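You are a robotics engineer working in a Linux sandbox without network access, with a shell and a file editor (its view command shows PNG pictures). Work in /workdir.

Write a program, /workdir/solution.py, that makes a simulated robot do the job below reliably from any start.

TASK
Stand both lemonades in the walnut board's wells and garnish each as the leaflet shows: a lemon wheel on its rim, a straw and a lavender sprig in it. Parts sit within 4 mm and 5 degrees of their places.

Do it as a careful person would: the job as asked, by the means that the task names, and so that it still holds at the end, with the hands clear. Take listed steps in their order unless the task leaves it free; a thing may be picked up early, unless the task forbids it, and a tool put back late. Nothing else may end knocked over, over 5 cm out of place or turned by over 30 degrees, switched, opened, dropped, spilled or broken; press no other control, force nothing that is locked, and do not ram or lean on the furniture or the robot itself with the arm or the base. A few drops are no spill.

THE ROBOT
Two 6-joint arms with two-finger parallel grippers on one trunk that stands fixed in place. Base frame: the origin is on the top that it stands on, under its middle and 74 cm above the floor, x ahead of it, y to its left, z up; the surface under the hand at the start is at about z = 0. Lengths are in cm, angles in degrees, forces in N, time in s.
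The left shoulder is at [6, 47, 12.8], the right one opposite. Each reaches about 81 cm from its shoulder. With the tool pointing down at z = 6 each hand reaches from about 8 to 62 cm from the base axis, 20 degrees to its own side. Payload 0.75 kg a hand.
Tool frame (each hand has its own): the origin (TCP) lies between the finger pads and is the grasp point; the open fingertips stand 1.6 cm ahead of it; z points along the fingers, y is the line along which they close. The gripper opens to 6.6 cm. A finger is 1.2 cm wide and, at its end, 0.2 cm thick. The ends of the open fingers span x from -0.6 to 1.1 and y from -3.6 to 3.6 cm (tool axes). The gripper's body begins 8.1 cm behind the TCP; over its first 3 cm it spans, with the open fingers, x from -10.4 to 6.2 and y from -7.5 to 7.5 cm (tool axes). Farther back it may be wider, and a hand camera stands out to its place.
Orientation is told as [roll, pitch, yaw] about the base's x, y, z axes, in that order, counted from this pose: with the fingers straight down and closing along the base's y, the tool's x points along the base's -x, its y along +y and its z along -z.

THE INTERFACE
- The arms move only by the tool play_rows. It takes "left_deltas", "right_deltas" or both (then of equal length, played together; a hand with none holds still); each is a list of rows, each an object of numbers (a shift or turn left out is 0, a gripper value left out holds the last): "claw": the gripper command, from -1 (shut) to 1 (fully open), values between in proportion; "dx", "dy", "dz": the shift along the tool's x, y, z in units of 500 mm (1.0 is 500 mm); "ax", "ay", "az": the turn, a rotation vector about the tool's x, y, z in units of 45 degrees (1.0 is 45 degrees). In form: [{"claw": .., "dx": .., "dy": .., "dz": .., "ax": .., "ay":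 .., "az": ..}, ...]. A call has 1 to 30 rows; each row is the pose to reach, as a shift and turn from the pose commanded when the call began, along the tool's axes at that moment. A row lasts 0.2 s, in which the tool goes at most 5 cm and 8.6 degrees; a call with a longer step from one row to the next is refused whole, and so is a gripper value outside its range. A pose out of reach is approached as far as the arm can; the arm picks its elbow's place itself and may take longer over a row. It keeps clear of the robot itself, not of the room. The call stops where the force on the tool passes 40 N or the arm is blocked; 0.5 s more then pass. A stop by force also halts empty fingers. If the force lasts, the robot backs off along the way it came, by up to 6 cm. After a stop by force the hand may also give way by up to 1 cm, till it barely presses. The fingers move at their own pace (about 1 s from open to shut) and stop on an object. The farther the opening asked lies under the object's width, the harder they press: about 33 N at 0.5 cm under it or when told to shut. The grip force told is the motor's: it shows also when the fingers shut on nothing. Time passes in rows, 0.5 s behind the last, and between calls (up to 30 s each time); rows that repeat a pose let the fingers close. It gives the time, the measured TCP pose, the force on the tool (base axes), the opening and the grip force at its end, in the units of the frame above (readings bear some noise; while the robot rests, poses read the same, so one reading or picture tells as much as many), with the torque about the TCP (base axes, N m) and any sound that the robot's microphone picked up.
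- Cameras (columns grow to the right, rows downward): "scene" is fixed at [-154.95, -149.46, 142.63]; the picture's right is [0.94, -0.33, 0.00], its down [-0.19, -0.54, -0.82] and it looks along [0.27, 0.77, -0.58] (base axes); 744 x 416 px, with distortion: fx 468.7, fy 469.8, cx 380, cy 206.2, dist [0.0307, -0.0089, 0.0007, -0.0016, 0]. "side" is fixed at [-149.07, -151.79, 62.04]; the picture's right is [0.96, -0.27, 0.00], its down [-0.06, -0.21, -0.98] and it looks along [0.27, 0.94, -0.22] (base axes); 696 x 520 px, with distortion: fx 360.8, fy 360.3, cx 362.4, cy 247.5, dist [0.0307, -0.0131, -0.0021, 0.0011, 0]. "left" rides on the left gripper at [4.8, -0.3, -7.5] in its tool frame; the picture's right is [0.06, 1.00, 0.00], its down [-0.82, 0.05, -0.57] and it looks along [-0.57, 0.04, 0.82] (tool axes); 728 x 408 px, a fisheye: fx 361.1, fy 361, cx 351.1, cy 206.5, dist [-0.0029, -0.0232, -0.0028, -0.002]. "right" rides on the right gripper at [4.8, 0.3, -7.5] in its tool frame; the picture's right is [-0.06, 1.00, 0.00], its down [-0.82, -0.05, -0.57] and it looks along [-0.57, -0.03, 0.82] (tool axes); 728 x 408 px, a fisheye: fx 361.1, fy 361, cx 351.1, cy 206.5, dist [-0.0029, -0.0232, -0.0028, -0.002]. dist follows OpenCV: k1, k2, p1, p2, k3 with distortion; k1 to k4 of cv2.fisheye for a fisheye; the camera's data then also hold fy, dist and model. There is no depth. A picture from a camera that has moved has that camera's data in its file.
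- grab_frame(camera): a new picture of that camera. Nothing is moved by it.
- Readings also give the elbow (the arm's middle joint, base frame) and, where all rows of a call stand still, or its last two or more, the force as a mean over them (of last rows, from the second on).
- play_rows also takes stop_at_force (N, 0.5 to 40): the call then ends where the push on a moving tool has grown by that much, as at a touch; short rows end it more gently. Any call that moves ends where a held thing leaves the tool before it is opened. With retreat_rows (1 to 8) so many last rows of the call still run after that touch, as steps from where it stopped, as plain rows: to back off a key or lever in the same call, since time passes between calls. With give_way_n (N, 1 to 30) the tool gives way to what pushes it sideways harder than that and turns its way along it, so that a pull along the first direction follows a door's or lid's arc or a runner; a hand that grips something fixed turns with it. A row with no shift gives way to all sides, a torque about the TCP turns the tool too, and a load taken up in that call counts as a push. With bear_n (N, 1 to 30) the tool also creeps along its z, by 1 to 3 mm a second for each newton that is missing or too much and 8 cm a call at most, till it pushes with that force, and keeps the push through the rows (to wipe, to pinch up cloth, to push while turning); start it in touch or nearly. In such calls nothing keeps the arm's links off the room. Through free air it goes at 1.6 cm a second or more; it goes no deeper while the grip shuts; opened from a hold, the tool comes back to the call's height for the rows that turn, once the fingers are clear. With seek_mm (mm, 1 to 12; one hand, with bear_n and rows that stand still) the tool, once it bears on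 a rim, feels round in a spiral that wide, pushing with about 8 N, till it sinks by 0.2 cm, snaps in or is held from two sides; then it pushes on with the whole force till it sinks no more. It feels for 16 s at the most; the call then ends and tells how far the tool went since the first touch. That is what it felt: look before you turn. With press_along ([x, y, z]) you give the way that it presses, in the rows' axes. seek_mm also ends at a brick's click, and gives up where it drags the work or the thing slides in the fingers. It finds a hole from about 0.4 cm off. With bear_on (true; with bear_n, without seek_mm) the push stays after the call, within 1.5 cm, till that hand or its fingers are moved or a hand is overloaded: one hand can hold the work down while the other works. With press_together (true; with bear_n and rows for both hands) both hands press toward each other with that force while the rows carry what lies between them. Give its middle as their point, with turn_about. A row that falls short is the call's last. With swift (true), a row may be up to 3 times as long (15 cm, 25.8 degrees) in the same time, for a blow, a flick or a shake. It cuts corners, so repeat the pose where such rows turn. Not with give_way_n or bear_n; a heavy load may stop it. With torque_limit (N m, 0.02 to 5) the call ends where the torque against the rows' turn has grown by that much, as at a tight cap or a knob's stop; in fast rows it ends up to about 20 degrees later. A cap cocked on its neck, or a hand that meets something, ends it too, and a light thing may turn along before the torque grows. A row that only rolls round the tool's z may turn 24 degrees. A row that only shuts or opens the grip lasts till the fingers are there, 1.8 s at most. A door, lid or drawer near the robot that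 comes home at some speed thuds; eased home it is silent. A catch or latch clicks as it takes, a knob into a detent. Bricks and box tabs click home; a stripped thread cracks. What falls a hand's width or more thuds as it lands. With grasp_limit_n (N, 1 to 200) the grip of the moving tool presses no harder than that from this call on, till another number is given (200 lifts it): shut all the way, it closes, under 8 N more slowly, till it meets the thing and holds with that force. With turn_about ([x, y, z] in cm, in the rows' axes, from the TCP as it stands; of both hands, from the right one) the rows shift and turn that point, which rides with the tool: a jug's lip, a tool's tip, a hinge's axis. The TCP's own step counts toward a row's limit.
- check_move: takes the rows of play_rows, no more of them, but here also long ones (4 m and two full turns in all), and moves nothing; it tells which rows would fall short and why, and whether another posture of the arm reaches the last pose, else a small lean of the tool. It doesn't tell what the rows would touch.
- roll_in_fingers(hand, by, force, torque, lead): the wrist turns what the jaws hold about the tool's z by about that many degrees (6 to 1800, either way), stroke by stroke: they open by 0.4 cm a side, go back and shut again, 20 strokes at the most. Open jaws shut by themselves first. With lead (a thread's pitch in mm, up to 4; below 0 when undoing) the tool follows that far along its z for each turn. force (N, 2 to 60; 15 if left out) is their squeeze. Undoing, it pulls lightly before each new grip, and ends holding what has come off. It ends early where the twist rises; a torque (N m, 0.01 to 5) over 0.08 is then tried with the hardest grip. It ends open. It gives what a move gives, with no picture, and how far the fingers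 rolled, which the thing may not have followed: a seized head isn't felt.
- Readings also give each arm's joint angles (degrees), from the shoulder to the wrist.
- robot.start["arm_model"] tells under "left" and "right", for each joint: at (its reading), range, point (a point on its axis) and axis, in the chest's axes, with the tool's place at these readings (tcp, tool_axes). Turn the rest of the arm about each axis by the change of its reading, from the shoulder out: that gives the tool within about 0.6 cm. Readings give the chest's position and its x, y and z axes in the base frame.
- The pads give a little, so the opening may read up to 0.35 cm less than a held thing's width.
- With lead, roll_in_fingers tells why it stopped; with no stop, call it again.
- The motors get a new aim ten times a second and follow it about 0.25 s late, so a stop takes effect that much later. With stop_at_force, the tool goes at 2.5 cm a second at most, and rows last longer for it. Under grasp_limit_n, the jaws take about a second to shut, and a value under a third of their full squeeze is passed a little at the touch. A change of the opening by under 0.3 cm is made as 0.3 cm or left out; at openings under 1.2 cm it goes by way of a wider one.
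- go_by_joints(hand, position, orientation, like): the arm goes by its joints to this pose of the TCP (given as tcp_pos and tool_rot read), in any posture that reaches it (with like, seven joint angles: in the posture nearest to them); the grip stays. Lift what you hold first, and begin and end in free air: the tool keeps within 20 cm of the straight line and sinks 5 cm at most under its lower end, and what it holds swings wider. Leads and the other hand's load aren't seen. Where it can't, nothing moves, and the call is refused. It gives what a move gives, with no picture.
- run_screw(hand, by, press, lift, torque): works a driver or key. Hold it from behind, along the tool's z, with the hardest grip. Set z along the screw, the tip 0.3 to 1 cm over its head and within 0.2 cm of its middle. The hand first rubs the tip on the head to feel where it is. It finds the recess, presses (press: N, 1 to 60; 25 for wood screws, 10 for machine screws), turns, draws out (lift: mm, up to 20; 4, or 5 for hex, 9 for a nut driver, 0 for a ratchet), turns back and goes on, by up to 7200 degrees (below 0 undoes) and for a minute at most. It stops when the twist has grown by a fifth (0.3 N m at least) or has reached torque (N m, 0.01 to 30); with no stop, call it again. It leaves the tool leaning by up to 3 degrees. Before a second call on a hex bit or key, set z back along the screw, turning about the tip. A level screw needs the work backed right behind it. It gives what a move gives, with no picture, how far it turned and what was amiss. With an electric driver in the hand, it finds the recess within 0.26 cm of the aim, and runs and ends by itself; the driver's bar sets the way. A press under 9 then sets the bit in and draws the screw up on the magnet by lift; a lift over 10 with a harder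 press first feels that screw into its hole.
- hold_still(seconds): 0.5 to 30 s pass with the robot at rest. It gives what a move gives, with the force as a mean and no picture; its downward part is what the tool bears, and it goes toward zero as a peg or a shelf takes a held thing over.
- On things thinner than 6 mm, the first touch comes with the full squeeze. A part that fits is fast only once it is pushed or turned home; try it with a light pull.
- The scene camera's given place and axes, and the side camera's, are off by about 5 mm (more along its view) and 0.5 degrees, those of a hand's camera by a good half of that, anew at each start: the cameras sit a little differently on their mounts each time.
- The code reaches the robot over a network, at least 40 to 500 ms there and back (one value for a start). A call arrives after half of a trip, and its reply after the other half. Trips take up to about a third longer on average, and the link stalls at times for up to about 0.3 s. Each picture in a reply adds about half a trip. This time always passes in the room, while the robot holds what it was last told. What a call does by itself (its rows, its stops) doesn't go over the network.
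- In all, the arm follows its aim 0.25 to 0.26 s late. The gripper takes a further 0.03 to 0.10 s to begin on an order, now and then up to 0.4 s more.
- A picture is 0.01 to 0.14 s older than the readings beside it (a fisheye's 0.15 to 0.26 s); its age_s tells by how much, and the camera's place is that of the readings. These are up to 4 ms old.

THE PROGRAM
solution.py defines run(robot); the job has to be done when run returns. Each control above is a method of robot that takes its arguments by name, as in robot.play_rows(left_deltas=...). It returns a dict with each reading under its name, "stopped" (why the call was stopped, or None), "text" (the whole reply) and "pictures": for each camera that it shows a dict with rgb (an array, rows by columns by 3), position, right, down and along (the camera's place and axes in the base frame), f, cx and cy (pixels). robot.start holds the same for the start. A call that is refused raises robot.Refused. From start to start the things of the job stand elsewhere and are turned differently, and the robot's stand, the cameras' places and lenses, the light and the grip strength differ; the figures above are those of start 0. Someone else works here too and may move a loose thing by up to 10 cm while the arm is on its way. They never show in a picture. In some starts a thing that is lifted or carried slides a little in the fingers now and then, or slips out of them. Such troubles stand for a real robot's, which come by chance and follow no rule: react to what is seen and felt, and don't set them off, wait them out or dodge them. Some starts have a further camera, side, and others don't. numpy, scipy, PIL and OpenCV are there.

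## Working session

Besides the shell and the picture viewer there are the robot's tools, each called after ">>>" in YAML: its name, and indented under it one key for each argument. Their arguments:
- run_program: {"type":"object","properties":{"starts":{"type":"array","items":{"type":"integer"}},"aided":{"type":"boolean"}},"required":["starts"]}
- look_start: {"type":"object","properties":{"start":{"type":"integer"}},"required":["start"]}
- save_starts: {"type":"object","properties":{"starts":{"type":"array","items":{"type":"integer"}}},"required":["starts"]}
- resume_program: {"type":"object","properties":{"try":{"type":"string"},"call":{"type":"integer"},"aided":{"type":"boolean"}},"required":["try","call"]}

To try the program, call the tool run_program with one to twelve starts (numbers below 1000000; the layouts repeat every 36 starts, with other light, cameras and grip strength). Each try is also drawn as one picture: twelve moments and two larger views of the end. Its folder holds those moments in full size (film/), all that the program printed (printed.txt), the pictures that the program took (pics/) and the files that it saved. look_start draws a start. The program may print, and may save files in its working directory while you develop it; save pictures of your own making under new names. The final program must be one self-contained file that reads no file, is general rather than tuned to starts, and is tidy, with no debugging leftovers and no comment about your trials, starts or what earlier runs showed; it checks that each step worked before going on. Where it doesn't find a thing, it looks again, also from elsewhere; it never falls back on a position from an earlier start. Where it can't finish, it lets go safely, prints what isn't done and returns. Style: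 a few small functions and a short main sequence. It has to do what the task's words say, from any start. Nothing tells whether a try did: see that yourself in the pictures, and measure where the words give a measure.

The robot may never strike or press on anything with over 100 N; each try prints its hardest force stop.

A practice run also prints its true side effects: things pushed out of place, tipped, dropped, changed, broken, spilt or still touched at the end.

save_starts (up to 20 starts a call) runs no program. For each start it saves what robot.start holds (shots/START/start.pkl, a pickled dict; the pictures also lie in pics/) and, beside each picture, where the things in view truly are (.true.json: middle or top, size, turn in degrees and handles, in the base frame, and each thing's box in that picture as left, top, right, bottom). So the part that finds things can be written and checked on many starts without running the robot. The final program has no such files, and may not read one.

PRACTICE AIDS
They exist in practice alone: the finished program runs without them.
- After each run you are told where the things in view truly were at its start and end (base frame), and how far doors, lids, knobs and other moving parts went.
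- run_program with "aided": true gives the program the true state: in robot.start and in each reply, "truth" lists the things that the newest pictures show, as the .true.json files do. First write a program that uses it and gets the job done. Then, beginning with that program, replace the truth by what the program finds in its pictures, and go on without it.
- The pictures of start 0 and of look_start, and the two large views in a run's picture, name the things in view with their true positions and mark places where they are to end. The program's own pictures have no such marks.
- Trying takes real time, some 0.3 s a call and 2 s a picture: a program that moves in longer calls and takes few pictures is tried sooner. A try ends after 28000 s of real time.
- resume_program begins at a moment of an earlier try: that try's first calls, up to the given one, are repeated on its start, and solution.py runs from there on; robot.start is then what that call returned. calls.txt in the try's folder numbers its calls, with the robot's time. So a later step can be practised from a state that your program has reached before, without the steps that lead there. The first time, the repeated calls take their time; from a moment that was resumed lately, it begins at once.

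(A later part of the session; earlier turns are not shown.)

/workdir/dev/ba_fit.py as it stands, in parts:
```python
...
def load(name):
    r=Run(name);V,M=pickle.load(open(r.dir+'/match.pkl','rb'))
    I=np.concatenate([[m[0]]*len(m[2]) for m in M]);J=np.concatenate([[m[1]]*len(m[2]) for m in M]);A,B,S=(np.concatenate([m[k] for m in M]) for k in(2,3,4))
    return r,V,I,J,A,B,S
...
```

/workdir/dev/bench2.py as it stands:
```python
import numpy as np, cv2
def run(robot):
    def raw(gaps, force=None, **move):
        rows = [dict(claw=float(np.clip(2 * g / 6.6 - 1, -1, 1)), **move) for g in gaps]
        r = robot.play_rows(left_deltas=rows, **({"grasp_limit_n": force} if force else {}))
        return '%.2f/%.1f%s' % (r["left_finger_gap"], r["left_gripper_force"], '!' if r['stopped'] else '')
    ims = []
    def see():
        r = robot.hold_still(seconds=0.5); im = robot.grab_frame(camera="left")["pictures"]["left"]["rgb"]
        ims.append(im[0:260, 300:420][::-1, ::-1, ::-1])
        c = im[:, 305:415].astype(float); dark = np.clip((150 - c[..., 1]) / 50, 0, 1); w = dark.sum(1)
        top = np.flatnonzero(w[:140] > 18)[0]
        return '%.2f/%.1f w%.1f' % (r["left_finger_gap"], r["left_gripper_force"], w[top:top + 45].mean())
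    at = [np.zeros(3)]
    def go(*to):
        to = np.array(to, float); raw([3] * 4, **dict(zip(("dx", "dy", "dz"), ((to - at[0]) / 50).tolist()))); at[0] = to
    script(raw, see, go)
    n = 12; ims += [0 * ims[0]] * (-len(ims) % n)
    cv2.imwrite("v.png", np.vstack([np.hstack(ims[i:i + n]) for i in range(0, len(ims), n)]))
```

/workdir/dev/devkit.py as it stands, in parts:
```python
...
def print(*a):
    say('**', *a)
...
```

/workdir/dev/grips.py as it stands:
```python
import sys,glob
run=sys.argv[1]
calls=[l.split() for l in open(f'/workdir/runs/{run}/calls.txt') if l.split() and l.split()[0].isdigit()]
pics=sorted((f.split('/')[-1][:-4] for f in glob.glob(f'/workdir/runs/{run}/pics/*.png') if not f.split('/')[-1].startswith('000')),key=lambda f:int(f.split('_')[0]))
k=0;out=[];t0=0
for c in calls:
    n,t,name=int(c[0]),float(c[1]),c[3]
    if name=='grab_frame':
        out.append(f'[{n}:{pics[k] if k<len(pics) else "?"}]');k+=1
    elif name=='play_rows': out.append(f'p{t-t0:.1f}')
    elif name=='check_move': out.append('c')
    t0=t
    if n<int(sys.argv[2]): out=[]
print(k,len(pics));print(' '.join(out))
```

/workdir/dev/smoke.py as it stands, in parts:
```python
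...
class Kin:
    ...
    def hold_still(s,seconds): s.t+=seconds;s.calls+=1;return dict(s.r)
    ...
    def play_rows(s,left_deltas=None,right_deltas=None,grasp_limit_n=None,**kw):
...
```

>>> resume_program:
  try: "048_start40"
  call: 831

```text
start 40: the program ran to its end; ended at 1598 s after 36 calls; force stops 0; side effects: gn sprig2 broken; picture: runs/061_start40/film.png
truly, at the start (base frame, cm): walnut serving board middle [16.5, 2.7, 0.9], turned -104.0 degrees; slim lemonade glass middle [13.7, 22.0, 7.5], turned -62.0 degrees; slit lemon wheel middle [10.4, -20.9, 3.2], turned 3.0 degrees; copper straw middle [24.1, -21.2, 10.6], turned -84.0 degrees; cut lavender sprig middle [28.0, 18.3, 11.2], turned -88.0 degrees; slim lemonade glass middle [2.0, 30.1, 7.5], turned -107.0 degrees; slit lemon wheel middle [10.7, -26.5, 3.2], turned 3.0 degrees; copper straw middle [24.7, -26.7, 10.6], turned -84.0 degrees; cut lavender sprig middle [37.5, 23.4, 11.2], turned -56.0 degrees; leaflet middle [44.3, -8.6, 13.3], turned -97.0 degrees; white bud vase middle [27.2, 20.8, 3.5], turned -87.0 degrees; white bud vase middle [35.3, 24.7, 3.5], turned -54.0 degrees; bamboo straw holder middle [24.4, -24.0, 2.5], turned -84.0 degrees; steel garnish dish middle [13.9, -23.6, 1.8], turned -87.0 degrees
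truly, at the end (base frame, cm): walnut serving board middle [16.5, 2.7, 0.9], turned -104.0 degrees; slim lemonade glass middle [15.1, -3.0, 8.3], turned -65.0 degrees; slit lemon wheel middle [18.4, 11.2, 15.4], turned 76.0 degrees; copper straw middle [15.8, -2.7, 12.0], turned -67.0 degrees; cut lavender sprig middle [14.3, -2.1, 13.5], turned -55.0 degrees; slim lemonade glass middle [17.8, 8.5, 8.3], turned -38.0 degrees; slit lemon wheel middle [14.5, -5.7, 15.4], turned 76.0 degrees; copper straw middle [18.1, 7.9, 12.0], turned -56.0 degrees; cut lavender sprig middle [37.6, 23.4, 11.1], turned -61.0 degrees; white bud vase middle [35.3, 24.7, 3.5], turned -54.0 degrees; white bud vase middle [27.2, 20.8, 3.5], turned -87.0 degrees; leaflet middle [44.3, -8.6, 13.3], turned -97.0 degrees; bamboo straw holder middle [24.4, -24.0, 2.5], turned -84.0 degrees; steel garnish dish middle [13.9, -23.6, 1.8], turned -87.0 degrees
1.2 2.99/0.0 w40.3 | 0.84/11.3 0.84/11.7 w33.2 | 3.04/0.0 w37.5
0.8 3.04/0.0 w37.2 | 0.84/13.9 0.84/14.4 w28.4 | 3.04/0.0 w34.9
0.4 3.04/0.1 w35.0 | 0.87/14.3 0.87/15.0 w26.8 | 2.96/0.1 w32.5
0 2.96/0.0 w31.9 | 0.90/12.8 0.90/12.9 w25.7 | 2.99/0.2 w32.4
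```

```bash
cd /workdir; cat dev/bench2.py - > solution.py <<'EOF'
def script(raw, see, go):
    print(see())
    for want, limit in ((1.0, 2), (0.95, 2), (0.9, 2), (0.85, 3), (0.75, 3), (0, 3)):
        out = []
        for rep in range(3):
            b = raw([want] * 4, limit); c = see(); raw([3]); out.append(b + ' ' + c + ' > ' + see().split()[1])
        print(want, limit, *out, sep=' | ')
EOF
```

```text
(no output)
```

>>> resume_program:
  try: "048_start40"
  call: 831

```text
start 40: the program ran to its end; ended at 1703 s after 110 calls; force stops 0; side effects: none; picture: runs/062_start40/film.png
truly, at the start (base frame, cm): walnut serving board middle [16.5, 2.7, 0.9], turned -104.0 degrees; slim lemonade glass middle [13.7, 22.0, 7.5], turned -62.0 degrees; slit lemon wheel middle [10.4, -20.9, 3.2], turned 3.0 degrees; copper straw middle [24.1, -21.2, 10.6], turned -84.0 degrees; cut lavender sprig middle [28.0, 18.3, 11.2], turned -88.0 degrees; slim lemonade glass middle [2.0, 30.1, 7.5], turned -107.0 degrees; slit lemon wheel middle [10.7, -26.5, 3.2], turned 3.0 degrees; copper straw middle [24.7, -26.7, 10.6], turned -84.0 degrees; cut lavender sprig middle [37.5, 23.4, 11.2], turned -56.0 degrees; leaflet middle [44.3, -8.6, 13.3], turned -97.0 degrees; white bud vase middle [27.2, 20.8, 3.5], turned -87.0 degrees; white bud vase middle [35.3, 24.7, 3.5], turned -54.0 degrees; bamboo straw holder middle [24.4, -24.0, 2.5], turned -84.0 degrees; steel garnish dish middle [13.9, -23.6, 1.8], turned -87.0 degrees
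truly, at the end (base frame, cm): walnut serving board middle [16.5, 2.7, 0.9], turned -104.0 degrees; slim lemonade glass middle [15.1, -3.0, 8.3], turned -65.0 degrees; slit lemon wheel middle [18.4, 11.2, 15.4], turned 76.0 degrees; copper straw middle [15.8, -2.7, 12.0], turned -67.0 degrees; cut lavender sprig middle [14.3, -2.1, 13.5], turned -55.0 degrees; slim lemonade glass middle [17.8, 8.5, 8.3], turned -38.0 degrees; slit lemon wheel middle [14.5, -5.7, 15.4], turned 76.0 degrees; copper straw middle [18.1, 7.9, 12.0], turned -56.0 degrees; cut lavender sprig middle [37.4, 23.4, 11.1], turned -77.0 degrees; white bud vase middle [35.2, 24.7, 3.5], turned -55.0 degrees; white bud vase middle [27.2, 20.8, 3.5], turned -87.0 degrees; leaflet middle [44.3, -8.6, 13.3], turned -97.0 degrees; bamboo straw holder middle [24.4, -24.0, 2.5], turned -84.0 degrees; steel garnish dish middle [13.9, -23.6, 1.8], turned -87.0 degrees
2.99/0.1 w38.9
1.0 | 2 | 0.84/26.8! 0.84/26.9 w28.7 > w33.9 | 0.93/3.3 0.93/2.7 w30.3 > w33.5 | 1.01/1.5 1.04/1.8 w32.2 > w33.3
0.95 | 2 | 0.90/4.0 0.90/3.4 w28.4 > w34.3 | 0.81/28.5 0.81/28.3 w28.6 > w33.7 | 0.96/2.1 0.96/1.9 w30.9 > w34.5
0.9 | 2 | 0.81/31.9! 0.81/31.7 w28.3 > w33.4 | 1.28/0.4! 0.96/2.1 w28.0 > w19.8 | 0.78/30.3 0.78/29.9 w28.3 > w34.1
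0.85 | 3 | 0.96/4.0! 0.96/3.6 w29.9 > w33.6 | 1.19/0.0! 0.87/5.3 w29.0 > w33.6 | 1.25/0.1! 0.90/4.3 w29.0 > w33.6
0.75 | 3 | 0.81/22.9 0.81/22.8 w28.5 > w33.1 | 0.78/28.0 0.78/28.0 w27.7 > w33.3 | 0.81/22.5 0.81/23.0 w28.2 > w32.7
0 | 3 | 0.87/3.6 0.87/3.6 w28.4 > w33.8 | 0.81/22.7 0.81/22.4 w28.0 > w33.8 | 0.81/23.1 0.81/22.4 w28.4 > w33.4
```

```bash
cd /workdir; cat dev/bench2.py - > solution.py <<'EOF'
def script(raw, see, go):
    go(0, 0, 0.7); print(see())
    for rep in range(6):
        b = raw([0.75] * 8, 200); c = see(); raw([3]); print(b, c, end=' | ')
EOF
```

```text
(no output)
```

>>> resume_program:
  try: "048_start40"
  call: 831

```text
start 40: the program ran to its end; ended at 1597 s after 27 calls; force stops 0; side effects: gn sprig2 broken; picture: runs/063_start40/film.png
truly, at the start (base frame, cm): walnut serving board middle [16.5, 2.7, 0.9], turned -104.0 degrees; slim lemonade glass middle [13.7, 22.0, 7.5], turned -62.0 degrees; slit lemon wheel middle [10.4, -20.9, 3.2], turned 3.0 degrees; copper straw middle [24.1, -21.2, 10.6], turned -84.0 degrees; cut lavender sprig middle [28.0, 18.3, 11.2], turned -88.0 degrees; slim lemonade glass middle [2.0, 30.1, 7.5], turned -107.0 degrees; slit lemon wheel middle [10.7, -26.5, 3.2], turned 3.0 degrees; copper straw middle [24.7, -26.7, 10.6], turned -84.0 degrees; cut lavender sprig middle [37.5, 23.4, 11.2], turned -56.0 degrees; leaflet middle [44.3, -8.6, 13.3], turned -97.0 degrees; white bud vase middle [27.2, 20.8, 3.5], turned -87.0 degrees; white bud vase middle [35.3, 24.7, 3.5], turned -54.0 degrees; bamboo straw holder middle [24.4, -24.0, 2.5], turned -84.0 degrees; steel garnish dish middle [13.9, -23.6, 1.8], turned -87.0 degrees
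truly, at the end (base frame, cm): walnut serving board middle [16.5, 2.7, 0.9], turned -104.0 degrees; slim lemonade glass middle [15.1, -3.0, 8.3], turned -65.0 degrees; slit lemon wheel middle [18.4, 11.2, 15.4], turned 76.0 degrees; copper straw middle [15.8, -2.7, 12.0], turned -67.0 degrees; cut lavender sprig middle [14.3, -2.1, 13.5], turned -55.0 degrees; slim lemonade glass middle [17.8, 8.5, 8.3], turned -38.0 degrees; slit lemon wheel middle [14.5, -5.7, 15.4], turned 76.0 degrees; copper straw middle [18.1, 7.9, 12.0], turned -56.0 degrees; cut lavender sprig middle [37.6, 23.5, 11.1], turned -61.0 degrees; white bud vase middle [35.3, 24.7, 3.5], turned -54.0 degrees; white bud vase middle [27.2, 20.8, 3.5], turned -87.0 degrees; leaflet middle [44.3, -8.6, 13.3], turned -97.0 degrees; bamboo straw holder middle [24.4, -24.0, 2.5], turned -84.0 degrees; steel garnish dish middle [13.9, -23.6, 1.8], turned -87.0 degrees
2.99/0.0 w39.6
0.84/16.7 0.84/17.3 w28.1 | 0.87/16.1 0.87/16.2 w28.3 | 0.84/17.7 0.84/17.5 w27.6 | 0.84/20.0 0.84/20.3 w28.6 | 0.84/21.8 0.84/21.7 w28.8 | 0.84/21.3 0.84/21.7 w29.6 |
```

```bash
cd /workdir; cat dev/bench2.py - > solution.py <<'EOF'
def script(raw, see, go):
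    print(see())
    for rep in range(1):
        b = raw([0] * 8, 3); c = see(); raw([3]); print(b, c, see(), end=' | ')
EOF
```

```text
(no output)
```

>>> resume_program:
  try: "048_start40"
  call: 831

```text
start 40: the program ran to its end; ended at 1567 s after 8 calls; force stops 0; side effects: none; picture: runs/064_start40/film.png
truly, at the start (base frame, cm): walnut serving board middle [16.5, 2.7, 0.9], turned -104.0 degrees; slim lemonade glass middle [13.7, 22.0, 7.5], turned -62.0 degrees; slit lemon wheel middle [10.4, -20.9, 3.2], turned 3.0 degrees; copper straw middle [24.1, -21.2, 10.6], turned -84.0 degrees; cut lavender sprig middle [28.0, 18.3, 11.2], turned -88.0 degrees; slim lemonade glass middle [2.0, 30.1, 7.5], turned -107.0 degrees; slit lemon wheel middle [10.7, -26.5, 3.2], turned 3.0 degrees; copper straw middle [24.7, -26.7, 10.6], turned -84.0 degrees; cut lavender sprig middle [37.5, 23.4, 11.2], turned -56.0 degrees; leaflet middle [44.3, -8.6, 13.3], turned -97.0 degrees; white bud vase middle [27.2, 20.8, 3.5], turned -87.0 degrees; white bud vase middle [35.3, 24.7, 3.5], turned -54.0 degrees; bamboo straw holder middle [24.4, -24.0, 2.5], turned -84.0 degrees; steel garnish dish middle [13.9, -23.6, 1.8], turned -87.0 degrees
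truly, at the end (base frame, cm): walnut serving board middle [16.5, 2.7, 0.9], turned -104.0 degrees; slim lemonade glass middle [15.1, -3.0, 8.3], turned -65.0 degrees; slit lemon wheel middle [18.4, 11.2, 15.4], turned 76.0 degrees; copper straw middle [15.8, -2.7, 12.0], turned -67.0 degrees; cut lavender sprig middle [14.3, -2.1, 13.5], turned -55.0 degrees; slim lemonade glass middle [17.8, 8.5, 8.3], turned -38.0 degrees; slit lemon wheel middle [14.5, -5.7, 15.4], turned 76.0 degrees; copper straw middle [18.1, 7.9, 12.0], turned -56.0 degrees; cut lavender sprig middle [37.6, 23.5, 11.2], turned -60.0 degrees; white bud vase middle [35.3, 24.7, 3.5], turned -54.0 degrees; white bud vase middle [27.2, 20.8, 3.5], turned -87.0 degrees; leaflet middle [44.3, -8.6, 13.3], turned -97.0 degrees; bamboo straw holder middle [24.4, -24.0, 2.5], turned -84.0 degrees; steel garnish dish middle [13.9, -23.6, 1.8], turned -87.0 degrees
2.99/0.1 w38.9
0.93/3.3 0.93/3.2 w29.5 3.04/0.2 w33.5 |
```

```bash
cd /workdir; cp old/final_A.py solution.py
```

```text
(no output)
```

```bash
cd /workdir; cat dev/bench2.py - > solution.py <<'EOF'
def script(raw, see, go):
    print(raw([0] * 8, 3)); raw([3])
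    for rep in range(5):
        print(raw([0.75] * 8, 200), end=' | '); raw([3])
    print(see())
EOF
```

```text
(no output)
```

>>> resume_program:
  try: "048_start40"
  call: 831

```text
start 40: the program ran to its end; ended at 1584 s after 14 calls; force stops 0; side effects: gn sprig2 broken; picture: runs/065_start40/film.png
truly, at the start (base frame, cm): walnut serving board middle [16.5, 2.7, 0.9], turned -104.0 degrees; slim lemonade glass middle [13.7, 22.0, 7.5], turned -62.0 degrees; slit lemon wheel middle [10.4, -20.9, 3.2], turned 3.0 degrees; copper straw middle [24.1, -21.2, 10.6], turned -84.0 degrees; cut lavender sprig middle [28.0, 18.3, 11.2], turned -88.0 degrees; slim lemonade glass middle [2.0, 30.1, 7.5], turned -107.0 degrees; slit lemon wheel middle [10.7, -26.5, 3.2], turned 3.0 degrees; copper straw middle [24.7, -26.7, 10.6], turned -84.0 degrees; cut lavender sprig middle [37.5, 23.4, 11.2], turned -56.0 degrees; leaflet middle [44.3, -8.6, 13.3], turned -97.0 degrees; white bud vase middle [27.2, 20.8, 3.5], turned -87.0 degrees; white bud vase middle [35.3, 24.7, 3.5], turned -54.0 degrees; bamboo straw holder middle [24.4, -24.0, 2.5], turned -84.0 degrees; steel garnish dish middle [13.9, -23.6, 1.8], turned -87.0 degrees
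truly, at the end (base frame, cm): walnut serving board middle [16.5, 2.7, 0.9], turned -104.0 degrees; slim lemonade glass middle [15.1, -3.0, 8.3], turned -65.0 degrees; slit lemon wheel middle [18.4, 11.2, 15.4], turned 76.0 degrees; copper straw middle [15.8, -2.7, 12.0], turned -67.0 degrees; cut lavender sprig middle [14.3, -2.1, 13.5], turned -55.0 degrees; slim lemonade glass middle [17.8, 8.5, 8.3], turned -38.0 degrees; slit lemon wheel middle [14.5, -5.7, 15.4], turned 76.0 degrees; copper straw middle [18.1, 7.9, 12.0], turned -56.0 degrees; cut lavender sprig middle [37.5, 23.5, 11.1], turned -65.0 degrees; white bud vase middle [35.3, 24.7, 3.5], turned -54.0 degrees; white bud vase middle [27.2, 20.8, 3.5], turned -87.0 degrees; leaflet middle [44.3, -8.6, 13.3], turned -97.0 degrees; bamboo straw holder middle [24.4, -24.0, 2.5], turned -84.0 degrees; steel garnish dish middle [13.9, -23.6, 1.8], turned -87.0 degrees
0.84/22.0
0.87/15.9 | 0.84/17.9 | 0.84/17.9 | 0.84/14.3 | 0.84/16.0 | 3.04/0.1 w32.9
```

```bash
cd /workdir; cat dev/bench2.py - > solution.py <<'EOF'
def script(raw, see, go):
    raw([3.3] * 4); raw([2.8] * 4)
    print(raw([0] * 8, 2), see()); raw([3]); print(see())
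EOF
```

```text
(no output)
```

>>> resume_program:
  try: "048_start40"
  call: 831

```text
start 40: the program ran to its end; ended at 1568 s after 8 calls; force stops 0; side effects: gn sprig2 broken; picture: runs/066_start40/film.png
truly, at the start (base frame, cm): walnut serving board middle [16.5, 2.7, 0.9], turned -104.0 degrees; slim lemonade glass middle [13.7, 22.0, 7.5], turned -62.0 degrees; slit lemon wheel middle [10.4, -20.9, 3.2], turned 3.0 degrees; copper straw middle [24.1, -21.2, 10.6], turned -84.0 degrees; cut lavender sprig middle [28.0, 18.3, 11.2], turned -88.0 degrees; slim lemonade glass middle [2.0, 30.1, 7.5], turned -107.0 degrees; slit lemon wheel middle [10.7, -26.5, 3.2], turned 3.0 degrees; copper straw middle [24.7, -26.7, 10.6], turned -84.0 degrees; cut lavender sprig middle [37.5, 23.4, 11.2], turned -56.0 degrees; leaflet middle [44.3, -8.6, 13.3], turned -97.0 degrees; white bud vase middle [27.2, 20.8, 3.5], turned -87.0 degrees; white bud vase middle [35.3, 24.7, 3.5], turned -54.0 degrees; bamboo straw holder middle [24.4, -24.0, 2.5], turned -84.0 degrees; steel garnish dish middle [13.9, -23.6, 1.8], turned -87.0 degrees
truly, at the end (base frame, cm): walnut serving board middle [16.5, 2.7, 0.9], turned -104.0 degrees; slim lemonade glass middle [15.1, -3.0, 8.3], turned -65.0 degrees; slit lemon wheel middle [18.4, 11.2, 15.4], turned 76.0 degrees; copper straw middle [15.8, -2.7, 12.0], turned -67.0 degrees; cut lavender sprig middle [14.3, -2.1, 13.5], turned -55.0 degrees; slim lemonade glass middle [17.8, 8.5, 8.3], turned -38.0 degrees; slit lemon wheel middle [14.5, -5.7, 15.4], turned 76.0 degrees; copper straw middle [18.1, 7.9, 12.0], turned -56.0 degrees; cut lavender sprig middle [37.5, 23.4, 11.1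], turned -58.0 degrees; white bud vase middle [35.3, 24.7, 3.5], turned -54.0 degrees; white bud vase middle [27.2, 20.8, 3.5], turned -87.0 degrees; leaflet middle [44.3, -8.6, 13.3], turned -97.0 degrees; bamboo straw holder middle [24.4, -24.0, 2.5], turned -84.0 degrees; steel garnish dish middle [13.9, -23.6, 1.8], turned -87.0 degrees
0.84/19.8 0.84/20.0 w28.0
3.04/0.1 w33.5
```

```bash
cd /workdir; cp old/final_A.py solution.py
```

```text
(no output)
```

```bash
cd /workdir; cat > dev/bench3.py <<'EOF'
import numpy as np
def run(robot):
    def raw(gaps, force=None):
        rows = [dict(claw=float(np.clip(2 * g / 6.6 - 1, -1, 1))) for g in gaps]
        r = robot.play_rows(left_deltas=rows, **({"grasp_limit_n": force} if force else {}))
        return '%.2f/%.1f%s' % (r["left_finger_gap"], r["left_gripper_force"], '!' if r['stopped'] else '')
    def spin(by):
        n = int(abs(by) // 5) + 1
        rows = [dict(zip(("ax", "ay", "az"), (np.array([-0.826, 0.03, -0.562]) * a / 45).tolist())) for a in np.linspace(0, by, n + 1)[1:]]
        r = robot.play_rows(left_deltas=rows + rows[-1:], turn_about=[0.35, 0, 1.05]); print('spin', r['left_tcp_pos'], r['left_tool_rot'], r['stopped'])
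    script(raw, spin)
EOF
cat dev/bench3.py - > solution.py <<'EOF'
def script(raw, spin):
    spin(25)
    for rep in range(4):
        print(raw([0.75] * 8, 200), end=' | '); raw([3])
EOF
```

```text
(no output)
```

>>> resume_program:
  try: "048_start40"
  call: 831

```text
start 40: the program ran to its end; ended at 1576 s after 9 calls; force stops 0; side effects: none; picture: runs/067_start40/film.png
truly, at the start (base frame, cm): walnut serving board middle [16.5, 2.7, 0.9], turned -104.0 degrees; slim lemonade glass middle [13.7, 22.0, 7.5], turned -62.0 degrees; slit lemon wheel middle [10.4, -20.9, 3.2], turned 3.0 degrees; copper straw middle [24.1, -21.2, 10.6], turned -84.0 degrees; cut lavender sprig middle [28.0, 18.3, 11.2], turned -88.0 degrees; slim lemonade glass middle [2.0, 30.1, 7.5], turned -107.0 degrees; slit lemon wheel middle [10.7, -26.5, 3.2], turned 3.0 degrees; copper straw middle [24.7, -26.7, 10.6], turned -84.0 degrees; cut lavender sprig middle [37.5, 23.4, 11.2], turned -56.0 degrees; leaflet middle [44.3, -8.6, 13.3], turned -97.0 degrees; white bud vase middle [27.2, 20.8, 3.5], turned -87.0 degrees; white bud vase middle [35.3, 24.7, 3.5], turned -54.0 degrees; bamboo straw holder middle [24.4, -24.0, 2.5], turned -84.0 degrees; steel garnish dish middle [13.9, -23.6, 1.8], turned -87.0 degrees
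truly, at the end (base frame, cm): walnut serving board middle [16.5, 2.7, 0.9], turned -104.0 degrees; slim lemonade glass middle [15.1, -3.0, 8.3], turned -65.0 degrees; slit lemon wheel middle [18.4, 11.2, 15.4], turned 76.0 degrees; copper straw middle [15.8, -2.7, 12.0], turned -67.0 degrees; cut lavender sprig middle [14.3, -2.1, 13.5], turned -55.0 degrees; slim lemonade glass middle [17.8, 8.5, 8.3], turned -38.0 degrees; slit lemon wheel middle [14.5, -5.7, 15.4], turned 76.0 degrees; copper straw middle [18.1, 7.9, 12.0], turned -56.0 degrees; cut lavender sprig middle [37.6, 23.6, 11.2], turned -58.0 degrees; white bud vase middle [35.3, 24.7, 3.5], turned -54.0 degrees; white bud vase middle [27.2, 20.8, 3.5], turned -87.0 degrees; leaflet middle [44.3, -8.6, 13.3], turned -97.0 degrees; bamboo straw holder middle [24.4, -24.0, 2.5], turned -84.0 degrees; steel garnish dish middle [13.9, -23.6, 1.8], turned -87.0 degrees
spin [40.67, 21.19, 21.38] [21.2, -35.6, -1.7] None
0.84/16.4 | 0.84/13.4 | 0.84/15.5 | 0.84/16.6 |
```

```bash
cd /workdir; cat dev/bench3.py - > solution.py <<'EOF'
def script(raw, spin):
    spin(-25)
    for rep in range(4):
        print(raw([0.75] * 8, 200), end=' | '); raw([3])
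EOF
```

```text
(no output)
```

>>> resume_program:
  try: "048_start40"
  call: 831

```text
start 40: the program ran to its end; ended at 1576 s after 9 calls; force stops 0; side effects: none; picture: runs/068_start40/film.png
truly, at the start (base frame, cm): walnut serving board middle [16.5, 2.7, 0.9], turned -104.0 degrees; slim lemonade glass middle [13.7, 22.0, 7.5], turned -62.0 degrees; slit lemon wheel middle [10.4, -20.9, 3.2], turned 3.0 degrees; copper straw middle [24.1, -21.2, 10.6], turned -84.0 degrees; cut lavender sprig middle [28.0, 18.3, 11.2], turned -88.0 degrees; slim lemonade glass middle [2.0, 30.1, 7.5], turned -107.0 degrees; slit lemon wheel middle [10.7, -26.5, 3.2], turned 3.0 degrees; copper straw middle [24.7, -26.7, 10.6], turned -84.0 degrees; cut lavender sprig middle [37.5, 23.4, 11.2], turned -56.0 degrees; leaflet middle [44.3, -8.6, 13.3], turned -97.0 degrees; white bud vase middle [27.2, 20.8, 3.5], turned -87.0 degrees; white bud vase middle [35.3, 24.7, 3.5], turned -54.0 degrees; bamboo straw holder middle [24.4, -24.0, 2.5], turned -84.0 degrees; steel garnish dish middle [13.9, -23.6, 1.8], turned -87.0 degrees
truly, at the end (base frame, cm): walnut serving board middle [16.5, 2.7, 0.9], turned -104.0 degrees; slim lemonade glass middle [15.1, -3.0, 8.3], turned -65.0 degrees; slit lemon wheel middle [18.4, 11.2, 15.4], turned 76.0 degrees; copper straw middle [15.8, -2.7, 12.0], turned -67.0 degrees; cut lavender sprig middle [14.3, -2.1, 13.5], turned -55.0 degrees; slim lemonade glass middle [17.8, 8.5, 8.3], turned -38.0 degrees; slit lemon wheel middle [14.5, -5.7, 15.4], turned 76.0 degrees; copper straw middle [18.1, 7.9, 12.0], turned -56.0 degrees; cut lavender sprig middle [37.6, 23.5, 11.2], turned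 -56.0 degrees; white bud vase middle [35.3, 24.7, 3.5], turned -54.0 degrees; white bud vase middle [27.2, 20.8, 3.5], turned -87.0 degrees; leaflet middle [44.3, -8.6, 13.3], turned -97.0 degrees; bamboo straw holder middle [24.4, -24.0, 2.5], turned -84.0 degrees; steel garnish dish middle [13.9, -23.6, 1.8], turned -87.0 degrees
spin [40.98, 21.47, 21.12] [-2.1, -31.6, -34.5] None
0.84/16.2 | 0.87/14.2 | 0.84/17.2 | 0.84/14.6 |
```

```bash
cd /workdir; cp old/final_A.py solution.py
```

```text
(no output)
```

```bash
cd /workdir; cat dev/bench3.py - > solution.py <<'EOF'
def script(raw, spin):
    spin(25); print(raw([0.75] * 8, 200)); raw([3])
    spin(-50); print(raw([0.75] * 8, 200)); raw([3])
EOF
```

```text
(no output)
```

>>> resume_program:
  try: "048_start40"
  call: 831

```text
start 40: the program ran to its end; ended at 1571 s after 6 calls; force stops 0; side effects: none; picture: runs/069_start40/film.png
truly, at the start (base frame, cm): walnut serving board middle [16.5, 2.7, 0.9], turned -104.0 degrees; slim lemonade glass middle [13.7, 22.0, 7.5], turned -62.0 degrees; slit lemon wheel middle [10.4, -20.9, 3.2], turned 3.0 degrees; copper straw middle [24.1, -21.2, 10.6], turned -84.0 degrees; cut lavender sprig middle [28.0, 18.3, 11.2], turned -88.0 degrees; slim lemonade glass middle [2.0, 30.1, 7.5], turned -107.0 degrees; slit lemon wheel middle [10.7, -26.5, 3.2], turned 3.0 degrees; copper straw middle [24.7, -26.7, 10.6], turned -84.0 degrees; cut lavender sprig middle [37.5, 23.4, 11.2], turned -56.0 degrees; leaflet middle [44.3, -8.6, 13.3], turned -97.0 degrees; white bud vase middle [27.2, 20.8, 3.5], turned -87.0 degrees; white bud vase middle [35.3, 24.7, 3.5], turned -54.0 degrees; bamboo straw holder middle [24.4, -24.0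, 2.5], turned -84.0 degrees; steel garnish dish middle [13.9, -23.6, 1.8], turned -87.0 degrees
truly, at the end (base frame, cm): walnut serving board middle [16.5, 2.7, 0.9], turned -104.0 degrees; slim lemonade glass middle [15.1, -3.0, 8.3], turned -65.0 degrees; slit lemon wheel middle [18.4, 11.2, 15.4], turned 76.0 degrees; copper straw middle [15.8, -2.7, 12.0], turned -67.0 degrees; cut lavender sprig middle [14.3, -2.1, 13.5], turned -55.0 degrees; slim lemonade glass middle [17.8, 8.5, 8.3], turned -38.0 degrees; slit lemon wheel middle [14.5, -5.7, 15.4], turned 76.0 degrees; copper straw middle [18.1, 7.9, 12.0], turned -56.0 degrees; cut lavender sprig middle [37.6, 23.5, 11.2], turned -58.0 degrees; white bud vase middle [35.3, 24.7, 3.5], turned -54.0 degrees; white bud vase middle [27.2, 20.8, 3.5], turned -87.0 degrees; leaflet middle [44.3, -8.6, 13.3], turned -97.0 degrees; bamboo straw holder middle [24.4, -24.0, 2.5], turned -84.0 degrees; steel garnish dish middle [13.9, -23.6, 1.8], turned -87.0 degrees
spin [40.67, 21.19, 21.38] [21.2, -35.6, -1.7] None
0.84/16.4
spin [40.96, 21.58, 21.14] [-2.2, -32.0, -34.9] None
0.87/12.3
```

```bash
cd /workdir; cat dev/bench3.py - > solution.py <<'EOF'
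def script(raw, spin):
    spin(25); print(raw([0] * 8, 200)); raw([3]); print(raw([0] * 8, 200)); raw([3])
EOF
```

```text
(no output)
```

>>> resume_program:
  try: "048_start40"
  call: 831

```text
start 40: the program ran to its end; ended at 1567 s after 5 calls; force stops 0; side effects: none; picture: runs/070_start40/film.png
truly, at the start (base frame, cm): walnut serving board middle [16.5, 2.7, 0.9], turned -104.0 degrees; slim lemonade glass middle [13.7, 22.0, 7.5], turned -62.0 degrees; slit lemon wheel middle [10.4, -20.9, 3.2], turned 3.0 degrees; copper straw middle [24.1, -21.2, 10.6], turned -84.0 degrees; cut lavender sprig middle [28.0, 18.3, 11.2], turned -88.0 degrees; slim lemonade glass middle [2.0, 30.1, 7.5], turned -107.0 degrees; slit lemon wheel middle [10.7, -26.5, 3.2], turned 3.0 degrees; copper straw middle [24.7, -26.7, 10.6], turned -84.0 degrees; cut lavender sprig middle [37.5, 23.4, 11.2], turned -56.0 degrees; leaflet middle [44.3, -8.6, 13.3], turned -97.0 degrees; white bud vase middle [27.2, 20.8, 3.5], turned -87.0 degrees; white bud vase middle [35.3, 24.7, 3.5], turned -54.0 degrees; bamboo straw holder middle [24.4, -24.0, 2.5], turned -84.0 degrees; steel garnish dish middle [13.9, -23.6, 1.8], turned -87.0 degrees
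truly, at the end (base frame, cm): walnut serving board middle [16.5, 2.7, 0.9], turned -104.0 degrees; slim lemonade glass middle [15.1, -3.0, 8.3], turned -65.0 degrees; slit lemon wheel middle [18.4, 11.2, 15.4], turned 76.0 degrees; copper straw middle [15.8, -2.7, 12.0], turned -67.0 degrees; cut lavender sprig middle [14.3, -2.1, 13.5], turned -55.0 degrees; slim lemonade glass middle [17.8, 8.5, 8.3], turned -38.0 degrees; slit lemon wheel middle [14.5, -5.7, 15.4], turned 76.0 degrees; copper straw middle [18.1, 7.9, 12.0], turned -56.0 degrees; cut lavender sprig middle [37.6, 23.6, 11.2], turned -58.0 degrees; white bud vase middle [35.3, 24.7, 3.5], turned -54.0 degrees; white bud vase middle [27.2, 20.8, 3.5], turned -87.0 degrees; leaflet middle [44.3, -8.6, 13.3], turned -97.0 degrees; bamboo straw holder middle [24.4, -24.0, 2.5], turned -84.0 degrees; steel garnish dish middle [13.9, -23.6, 1.8], turned -87.0 degrees
spin [40.67, 21.19, 21.38] [21.2, -35.6, -1.7] None
0.75/32.7
0.75/33.2
```

```bash
cd /workdir; cp old/final_A.py solution.py; python3 - <<'EOF'
import json,glob,numpy as np
for d in sorted(glob.glob('/workdir/shots/*'),key=lambda s:int(s.split('/')[-1]))[:36]:
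    T={}
    for f in glob.glob(d+'/pics/*.true.json'):
        j=json.load(open(f)); j=j if isinstance(j,list) else j.get('things',j)
        for t in j:
            if 'sprig' in t['name'] or 'vase' in t['name']: T[t['name'][:3]+str(t.get('centre',t.get('middle')))]=t
    S=[t for t in T.values() if 'sprig' in t['name']];V=[t for t in T.values() if 'vase' in t['name']]
    out=[]
    for s in S:
        c=np.array(s['centre']); v=min(V,key=lambda v:np.linalg.norm(np.array(v['centre'])[:2]-c[:2])) if V else None
        if v: dd=c-np.array(v['centre']); out.append('yaw %4d vase %4d lean %4d tilt %d'%(s['yaw'],v['yaw'],np.degrees(np.arctan2(dd[1],dd[0])),s.get('tilt',0)))
    print(d.split('/')[-1],' | '.join(out))
EOF
```

```text
0 yaw  -91 vase  -90 lean  -76 tilt 23 | yaw -111 vase -109 lean  -85 tilt 23
1 yaw -105 vase  -88 lean -108 tilt 23 | yaw  -90 vase  -88 lean  -64 tilt 23
2 yaw -103 vase -102 lean  -87 tilt 23 | yaw -111 vase -109 lean  -85 tilt 23
3 yaw  -89 vase  -88 lean  -74 tilt 23 | yaw  -91 vase  -89 lean  -64 tilt 23
4 yaw  -88 vase  -87 lean  -72 tilt 23 | yaw  -56 vase  -54 lean  -30 tilt 23
5 yaw  -93 vase  -92 lean  -78 tilt 23 | yaw -103 vase -101 lean  -76 tilt 23
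6 yaw  -75 vase  -74 lean  -60 tilt 23 | yaw  -74 vase  -72 lean  -48 tilt 23
7 yaw  -97 vase  -96 lean  -83 tilt 23 | yaw -124 vase -122 lean  -99 tilt 23
8 yaw  -91 vase  -90 lean  -76 tilt 23 | yaw -108 vase -106 lean  -81 tilt 23
9 yaw  -91 vase  -90 lean  -76 tilt 23 | yaw -123 vase -121 lean  -96 tilt 23
10 yaw  -58 vase  -57 lean  -41 tilt 23 | yaw  -72 vase  -70 lean  -48 tilt 23
11 yaw  -86 vase  -85 lean  -71 tilt 23 | yaw -103 vase -101 lean  -78 tilt 23
12 yaw  -85 vase  -84 lean  -69 tilt 23 | yaw -110 vase -108 lean  -85 tilt 23
13 yaw  -97 vase  -96 lean  -80 tilt 23 | yaw  -59 vase  -57 lean  -33 tilt 23
14 yaw  -89 vase  -88 lean  -74 tilt 23 | yaw -115 vase -113 lean  -90 tilt 23
15 yaw -125 vase -124 lean -110 tilt 23 | yaw -102 vase -100 lean  -78 tilt 23
16 yaw  -98 vase  -97 lean  -81 tilt 23 | yaw  -88 vase  -86 lean  -62 tilt 23
17 yaw  -96 vase  -94 lean  -80 tilt 23 | yaw  -83 vase  -81 lean  -57 tilt 23
18 yaw  -87 vase  -86 lean  -72 tilt 23 | yaw  -73 vase  -71 lean  -48 tilt 23
19 yaw  -73 vase  -72 lean  -56 tilt 23 | yaw  -85 vase  -83 lean  -59 tilt 23
20 yaw  -95 vase  -94 lean  -80 tilt 23 | yaw -128 vase -126 lean -103 tilt 23
21 yaw  -83 vase  -82 lean  -67 tilt 23 | yaw  -58 vase  -56 lean  -32 tilt 23
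22 yaw  -91 vase  -90 lean  -76 tilt 23 | yaw  -71 vase  -69 lean  -45 tilt 23
23 yaw  -97 vase  -96 lean  -83 tilt 23 | yaw  -98 vase  -96 lean  -72 tilt 23
24 yaw  -53 vase  -52 lean  -38 tilt 23 | yaw  -79 vase  -77 lean  -54 tilt 23
25 yaw -109 vase -108 lean  -94 tilt 23 | yaw  -77 vase  -75 lean  -51 tilt 23
26 yaw  -82 vase  -81 lean  -67 tilt 23 | yaw  -94 vase  -92 lean  -69 tilt 23
27 yaw  -91 vase  -90 lean  -76 tilt 23 | yaw  -81 vase  -79 lean  -57 tilt 23
28 yaw -103 vase -102 lean  -87 tilt 23 | yaw -118 vase -116 lean  -94 tilt 23
29 yaw  -95 vase  -94 lean  -80 tilt 23 | yaw  -56 vase  -54 lean  -32 tilt 23
30 yaw  -88 vase  -87 lean  -72 tilt 23 | yaw  -71 vase  -69 lean  -46 tilt 23
31 yaw  -78 vase  -76 lean  -62 tilt 23 | yaw  -80 vase  -78 lean  -54 tilt 23
32 yaw  -86 vase  -85 lean  -71 tilt 23 | yaw -102 vase -100 lean  -76 tilt 23
33 yaw  -56 vase  -55 lean  -38 tilt 23 | yaw  -62 vase  -60 lean  -35 tilt 23
34 yaw  -70 vase  -69 lean  -56 tilt 23 | yaw -120 vase -118 lean  -94 tilt 23
35 yaw -108 vase -107 lean  -94 tilt 23 | yaw -130 vase -128 lean -103 tilt 23
```

```bash
cd /workdir; cat dev/bench3.py - > solution.py <<'EOF'
def script(raw, spin):
    spin(7); print(raw([0.75] * 8, 200))
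EOF
```

```text
(no output)
```

>>> resume_program:
  try: "048_start40"
  call: 831

```text
start 40: the program ran to its end; ended at 1560 s after 2 calls; force stops 0; side effects: gn sprig2 is still touched; picture: runs/071_start40/film.png
truly, at the start (base frame, cm): walnut serving board middle [16.5, 2.7, 0.9], turned -104.0 degrees; slim lemonade glass middle [13.7, 22.0, 7.5], turned -62.0 degrees; slit lemon wheel middle [10.4, -20.9, 3.2], turned 3.0 degrees; copper straw middle [24.1, -21.2, 10.6], turned -84.0 degrees; cut lavender sprig middle [28.0, 18.3, 11.2], turned -88.0 degrees; slim lemonade glass middle [2.0, 30.1, 7.5], turned -107.0 degrees; slit lemon wheel middle [10.7, -26.5, 3.2], turned 3.0 degrees; copper straw middle [24.7, -26.7, 10.6], turned -84.0 degrees; cut lavender sprig middle [37.5, 23.4, 11.2], turned -56.0 degrees; leaflet middle [44.3, -8.6, 13.3], turned -97.0 degrees; white bud vase middle [27.2, 20.8, 3.5], turned -87.0 degrees; white bud vase middle [35.3, 24.7, 3.5], turned -54.0 degrees; bamboo straw holder middle [24.4, -24.0, 2.5], turned -84.0 degrees; steel garnish dish middle [13.9, -23.6, 1.8], turned -87.0 degrees
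truly, at the end (base frame, cm): walnut serving board middle [16.5, 2.7, 0.9], turned -104.0 degrees; slim lemonade glass middle [15.1, -3.0, 8.3], turned -65.0 degrees; slit lemon wheel middle [18.4, 11.2, 15.4], turned 76.0 degrees; copper straw middle [15.8, -2.7, 12.0], turned -67.0 degrees; cut lavender sprig middle [14.3, -2.1, 13.5], turned -55.0 degrees; slim lemonade glass middle [17.8, 8.5, 8.3], turned -38.0 degrees; slit lemon wheel middle [14.5, -5.7, 15.4], turned 76.0 degrees; copper straw middle [18.1, 7.9, 12.0], turned -56.0 degrees; cut lavender sprig middle [37.7, 23.5, 11.2], turned -58.0 degrees; white bud vase middle [35.3, 24.7, 3.5], turned -54.0 degrees; white bud vase middle [27.2, 20.8, 3.5], turned -87.0 degrees; leaflet middle [44.3, -8.6, 13.3], turned -97.0 degrees; bamboo straw holder middle [24.4, -24.0, 2.5], turned -84.0 degrees; steel garnish dish middle [13.9, -23.6, 1.8], turned -87.0 degrees
spin [40.59, 21.43, 21.47] [12.7, -33.0, -13.5] None
0.84/16.1
```

```bash
cd /workdir; cat dev/bench3.py - > solution.py <<'EOF'
def script(raw, spin):
    spin(-7); print(raw([0.75] * 8, 200))
EOF
```

```text
(no output)
```

>>> resume_program:
  try: "048_start40"
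  call: 831

```text
start 40: the program ran to its end; ended at 1560 s after 2 calls; force stops 0; side effects: gn sprig2 is still touched; picture: runs/072_start40/film.png
truly, at the start (base frame, cm): walnut serving board middle [16.5, 2.7, 0.9], turned -104.0 degrees; slim lemonade glass middle [13.7, 22.0, 7.5], turned -62.0 degrees; slit lemon wheel middle [10.4, -20.9, 3.2], turned 3.0 degrees; copper straw middle [24.1, -21.2, 10.6], turned -84.0 degrees; cut lavender sprig middle [28.0, 18.3, 11.2], turned -88.0 degrees; slim lemonade glass middle [2.0, 30.1, 7.5], turned -107.0 degrees; slit lemon wheel middle [10.7, -26.5, 3.2], turned 3.0 degrees; copper straw middle [24.7, -26.7, 10.6], turned -84.0 degrees; cut lavender sprig middle [37.5, 23.4, 11.2], turned -56.0 degrees; leaflet middle [44.3, -8.6, 13.3], turned -97.0 degrees; white bud vase middle [27.2, 20.8, 3.5], turned -87.0 degrees; white bud vase middle [35.3, 24.7, 3.5], turned -54.0 degrees; bamboo straw holder middle [24.4, -24.0, 2.5], turned -84.0 degrees; steel garnish dish middle [13.9, -23.6, 1.8], turned -87.0 degrees
truly, at the end (base frame, cm): walnut serving board middle [16.5, 2.7, 0.9], turned -104.0 degrees; slim lemonade glass middle [15.1, -3.0, 8.3], turned -65.0 degrees; slit lemon wheel middle [18.4, 11.2, 15.4], turned 76.0 degrees; copper straw middle [15.8, -2.7, 12.0], turned -67.0 degrees; cut lavender sprig middle [14.3, -2.1, 13.5], turned -55.0 degrees; slim lemonade glass middle [17.8, 8.5, 8.3], turned -38.0 degrees; slit lemon wheel middle [14.5, -5.7, 15.4], turned 76.0 degrees; copper straw middle [18.1, 7.9, 12.0], turned -56.0 degrees; cut lavender sprig middle [37.5, 23.4, 11.2], turned -58.0 degrees; white bud vase middle [35.3, 24.7, 3.5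], turned -54.0 degrees; white bud vase middle [27.2, 20.8, 3.5], turned -87.0 degrees; leaflet middle [44.3, -8.6, 13.3], turned -97.0 degrees; bamboo straw holder middle [24.4, -24.0, 2.5], turned -84.0 degrees; steel garnish dish middle [13.9, -23.6, 1.8], turned -87.0 degrees
spin [40.89, 21.32, 21.12] [6.7, -31.6, -22.6] None
0.84/15.9
```

```bash
cd /workdir; cp old/final_A.py solution.py; python3 dev/grips.py 048_start48 265 | cut -c1-3000
```

```text
251 251
[266:307_right] [268:309_left] p2.1 p1.4 p1.4 p2.0 p1.3 c p3.2 [277:318_right] [279:320_left] c p5.4 p5.3 [284:326_right] [286:328_left] p2.4 p1.3 p1.3 p1.5 p2.0 c p3.6 [295:337_right] [297:339_left] c p4.7 p4.6 [302:345_right] [304:347_left] p4.7 p3.1 p1.6 c p2.2 [311:354_right] c p5.3 [315:358_right] c p5.7 [319:363_right] [321:365_left] c p3.2 p1.8 c p4.5 [328:372_right] c p4.9 [332:376_right] p2.3 c p1.9 [337:381_right] p2.4 [340:385_right] p1.9 [343:388_right] p1.8 p1.3 p4.0 p2.8 c p6.5 p1.4 c p4.4 [354:399_left] [356:401_right] c p5.5 [360:406_left] [362:408_right] p1.7 p1.4 p1.3 p1.4 p1.6 p1.3 p1.4 c p3.9 p3.9 [374:420_left] [376:422_right] c p5.6 [380:427_left] [382:429_right] p1.8 p1.3 p2.4 p2.1 c p3.5 [390:437_left] [392:439_right] c p5.4 [396:443_left] [398:445_right] p5.0 p3.1 p1.9 c p6.1 [405:453_left] c p4.1 p4.2 [410:458_left] c p4.1 [414:462_left] [416:464_right] c p3.4 p1.8 c p4.1 p4.2 [424:473_right] c p4.5 p4.4 [429:478_right] p4.1 c p5.1 [434:483_right] p2.3 [437:486_right] p1.9 [440:490_right] p2.0 p1.3 p3.9 p2.6 p2.3 p2.8 c p2.4 c p4.2 [452:502_right] c p2.4 [456:506_right] c p2.7 [460:510_right] c p3.5 [464:514_right] p2.5 c p3.5 [469:520_right] c p6.0 [473:524_right] p3.9 c p3.4 [478:529_right] p2.4 p1.3 [482:533_right] p1.9 [485:536_right] p1.8 p3.9 p2.7 c p5.6 p1.3 p1.3 p1.4 c p4.0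 [497:549_left] [499:551_right] c p5.3 [503:555_left] [505:557_right] p1.8 p1.5 c p1.3 [511:563_left] [513:565_right] c p4.8 [517:569_left] [519:571_right] p1.8 p1.3 p1.4 p2.3 p1.3 p2.2 c p1.4 [529:582_left] [531:584_right] c p4.3 p4.1 [536:589_left] [538:591_right] p4.9 p3.1 p2.0 c p2.2 [545:598_right] c p5.8 [549:602_right] c p3.0 [553:606_right] [555:608_left] c p4.2 p3.9 p1.7 c p3.9 [563:617_right] c p4.8 [567:621_right] p3.7 c p3.4 [572:626_right] p2.3 [575:629_right] p1.9 [578:632_right] p1.7 p2.7 p3.4 c p3.9 p3.9 p2.0 c p3.6 [589:644_left] [591:646_right] c p5.0 [595:650_left] [597:652_right] c p6.4 [601:656_left] [603:658_right] c p5.1 [607:662_left] [609:664_right] c p4.2 [613:668_left] [615:670_right] c p4.5 [619:674_left] [621:676_right] c p3.1 p3.7 p2.4 p1.3 p6.0 p3.1 p3.2 [631:687_right] p5.0 p3.1 p2.1 c p5.4 [638:694_left] c p5.5 [642:698_left] c p5.2 [646:702_left] [648:704_right] c p4.9 p1.7 c p4.4 [655:712_right] c p4.6 [659:716_right] p2.1 c p5.2 [664:721_right] p2.4 [667:724_right] p1.9 [670:727_right] p1.7 p2.8 p3.4 c p5.0 p2.0 p1.3 c p3.5 [681:738_left] [683:740_right] c p6.0 [687:745_left] [689:747_right] c p4.7 p4.7 [694:752_left] [696:754_right] c p5.0 p4.9 p4.7 [702:760_left] [704:762_right] c p5.2 p4.9 [709:767_left] [711:769_right] c p3.2 [715:773_left] [717:775_right] c p6.1 p3.6 p2.4 p1.4 p5.7 p2.4 [726:785_right] p4.8 p3.1 p2.0 c p5.0 [733:792_left] c p5.5 [737:796_left] c p3.6 [741:800_left] [743:802_right] c p3.1 p1.7 c p4.6 [750:809_left] c p5.0 [754:813_left] p2.3 c p5.6 [759:819_left] p2.6 [762:822_left] p2.0 [765:825_left] p2.0 p2.9 p4.4 c p4.5 p2.0 c p4.4 [775:835_right] [777:837_left] c p5.3 [781:841_right]
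```

```bash
cd /workdir; python3 - <<'EOF'
import cv2,numpy as np
fs=['388_right','401_right','490_right','502_right','524_right','533_right','536_right','551_right']
ims=[]
for f in fs:
    im=cv2.imread(f'runs/048_start48/pics/{f}.png')[::-1,::-1][60:,170:570].copy(); cv2.putText(im,f,(4,16),0,0.55,(0,255,255),2); ims.append(im)
cv2.imwrite('/tmp/v.png',np.vstack([np.hstack(ims[:4]),np.hstack(ims[4:])]))
EOF
cat > solution.py <<'EOF'
def run(robot):
    r = robot.start; print(r["right_finger_gap"], r["right_gripper_force"], r["right_tcp_pos"], r["right_tool_rot"])
    r = robot.play_rows(right_deltas=[{"claw": -1}] * 8, grasp_limit_n=5); print(r["right_finger_gap"], r["right_gripper_force"], r["stopped"])
    r = robot.hold_still(seconds=1); print(r["right_finger_gap"], r["right_gripper_force"], r["stopped"])
EOF
sed -n '440,448p;484,489p' runs/048_start48/calls.txt
```

```text
440 790.9 s grab_frame
441 792.9 s play_rows
442 794.2 s play_rows
443 798.1 s play_rows
444 800.7 s play_rows
445 803.0 s play_rows
446 805.8 s play_rows
447 806.1 s check_move
448 808.5 s play_rows
484 864.8 s hold_still
485 865.1 s grab_frame
486 866.9 s play_rows
487 870.8 s play_rows
488 873.5 s play_rows
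489 874.3 s check_move
```

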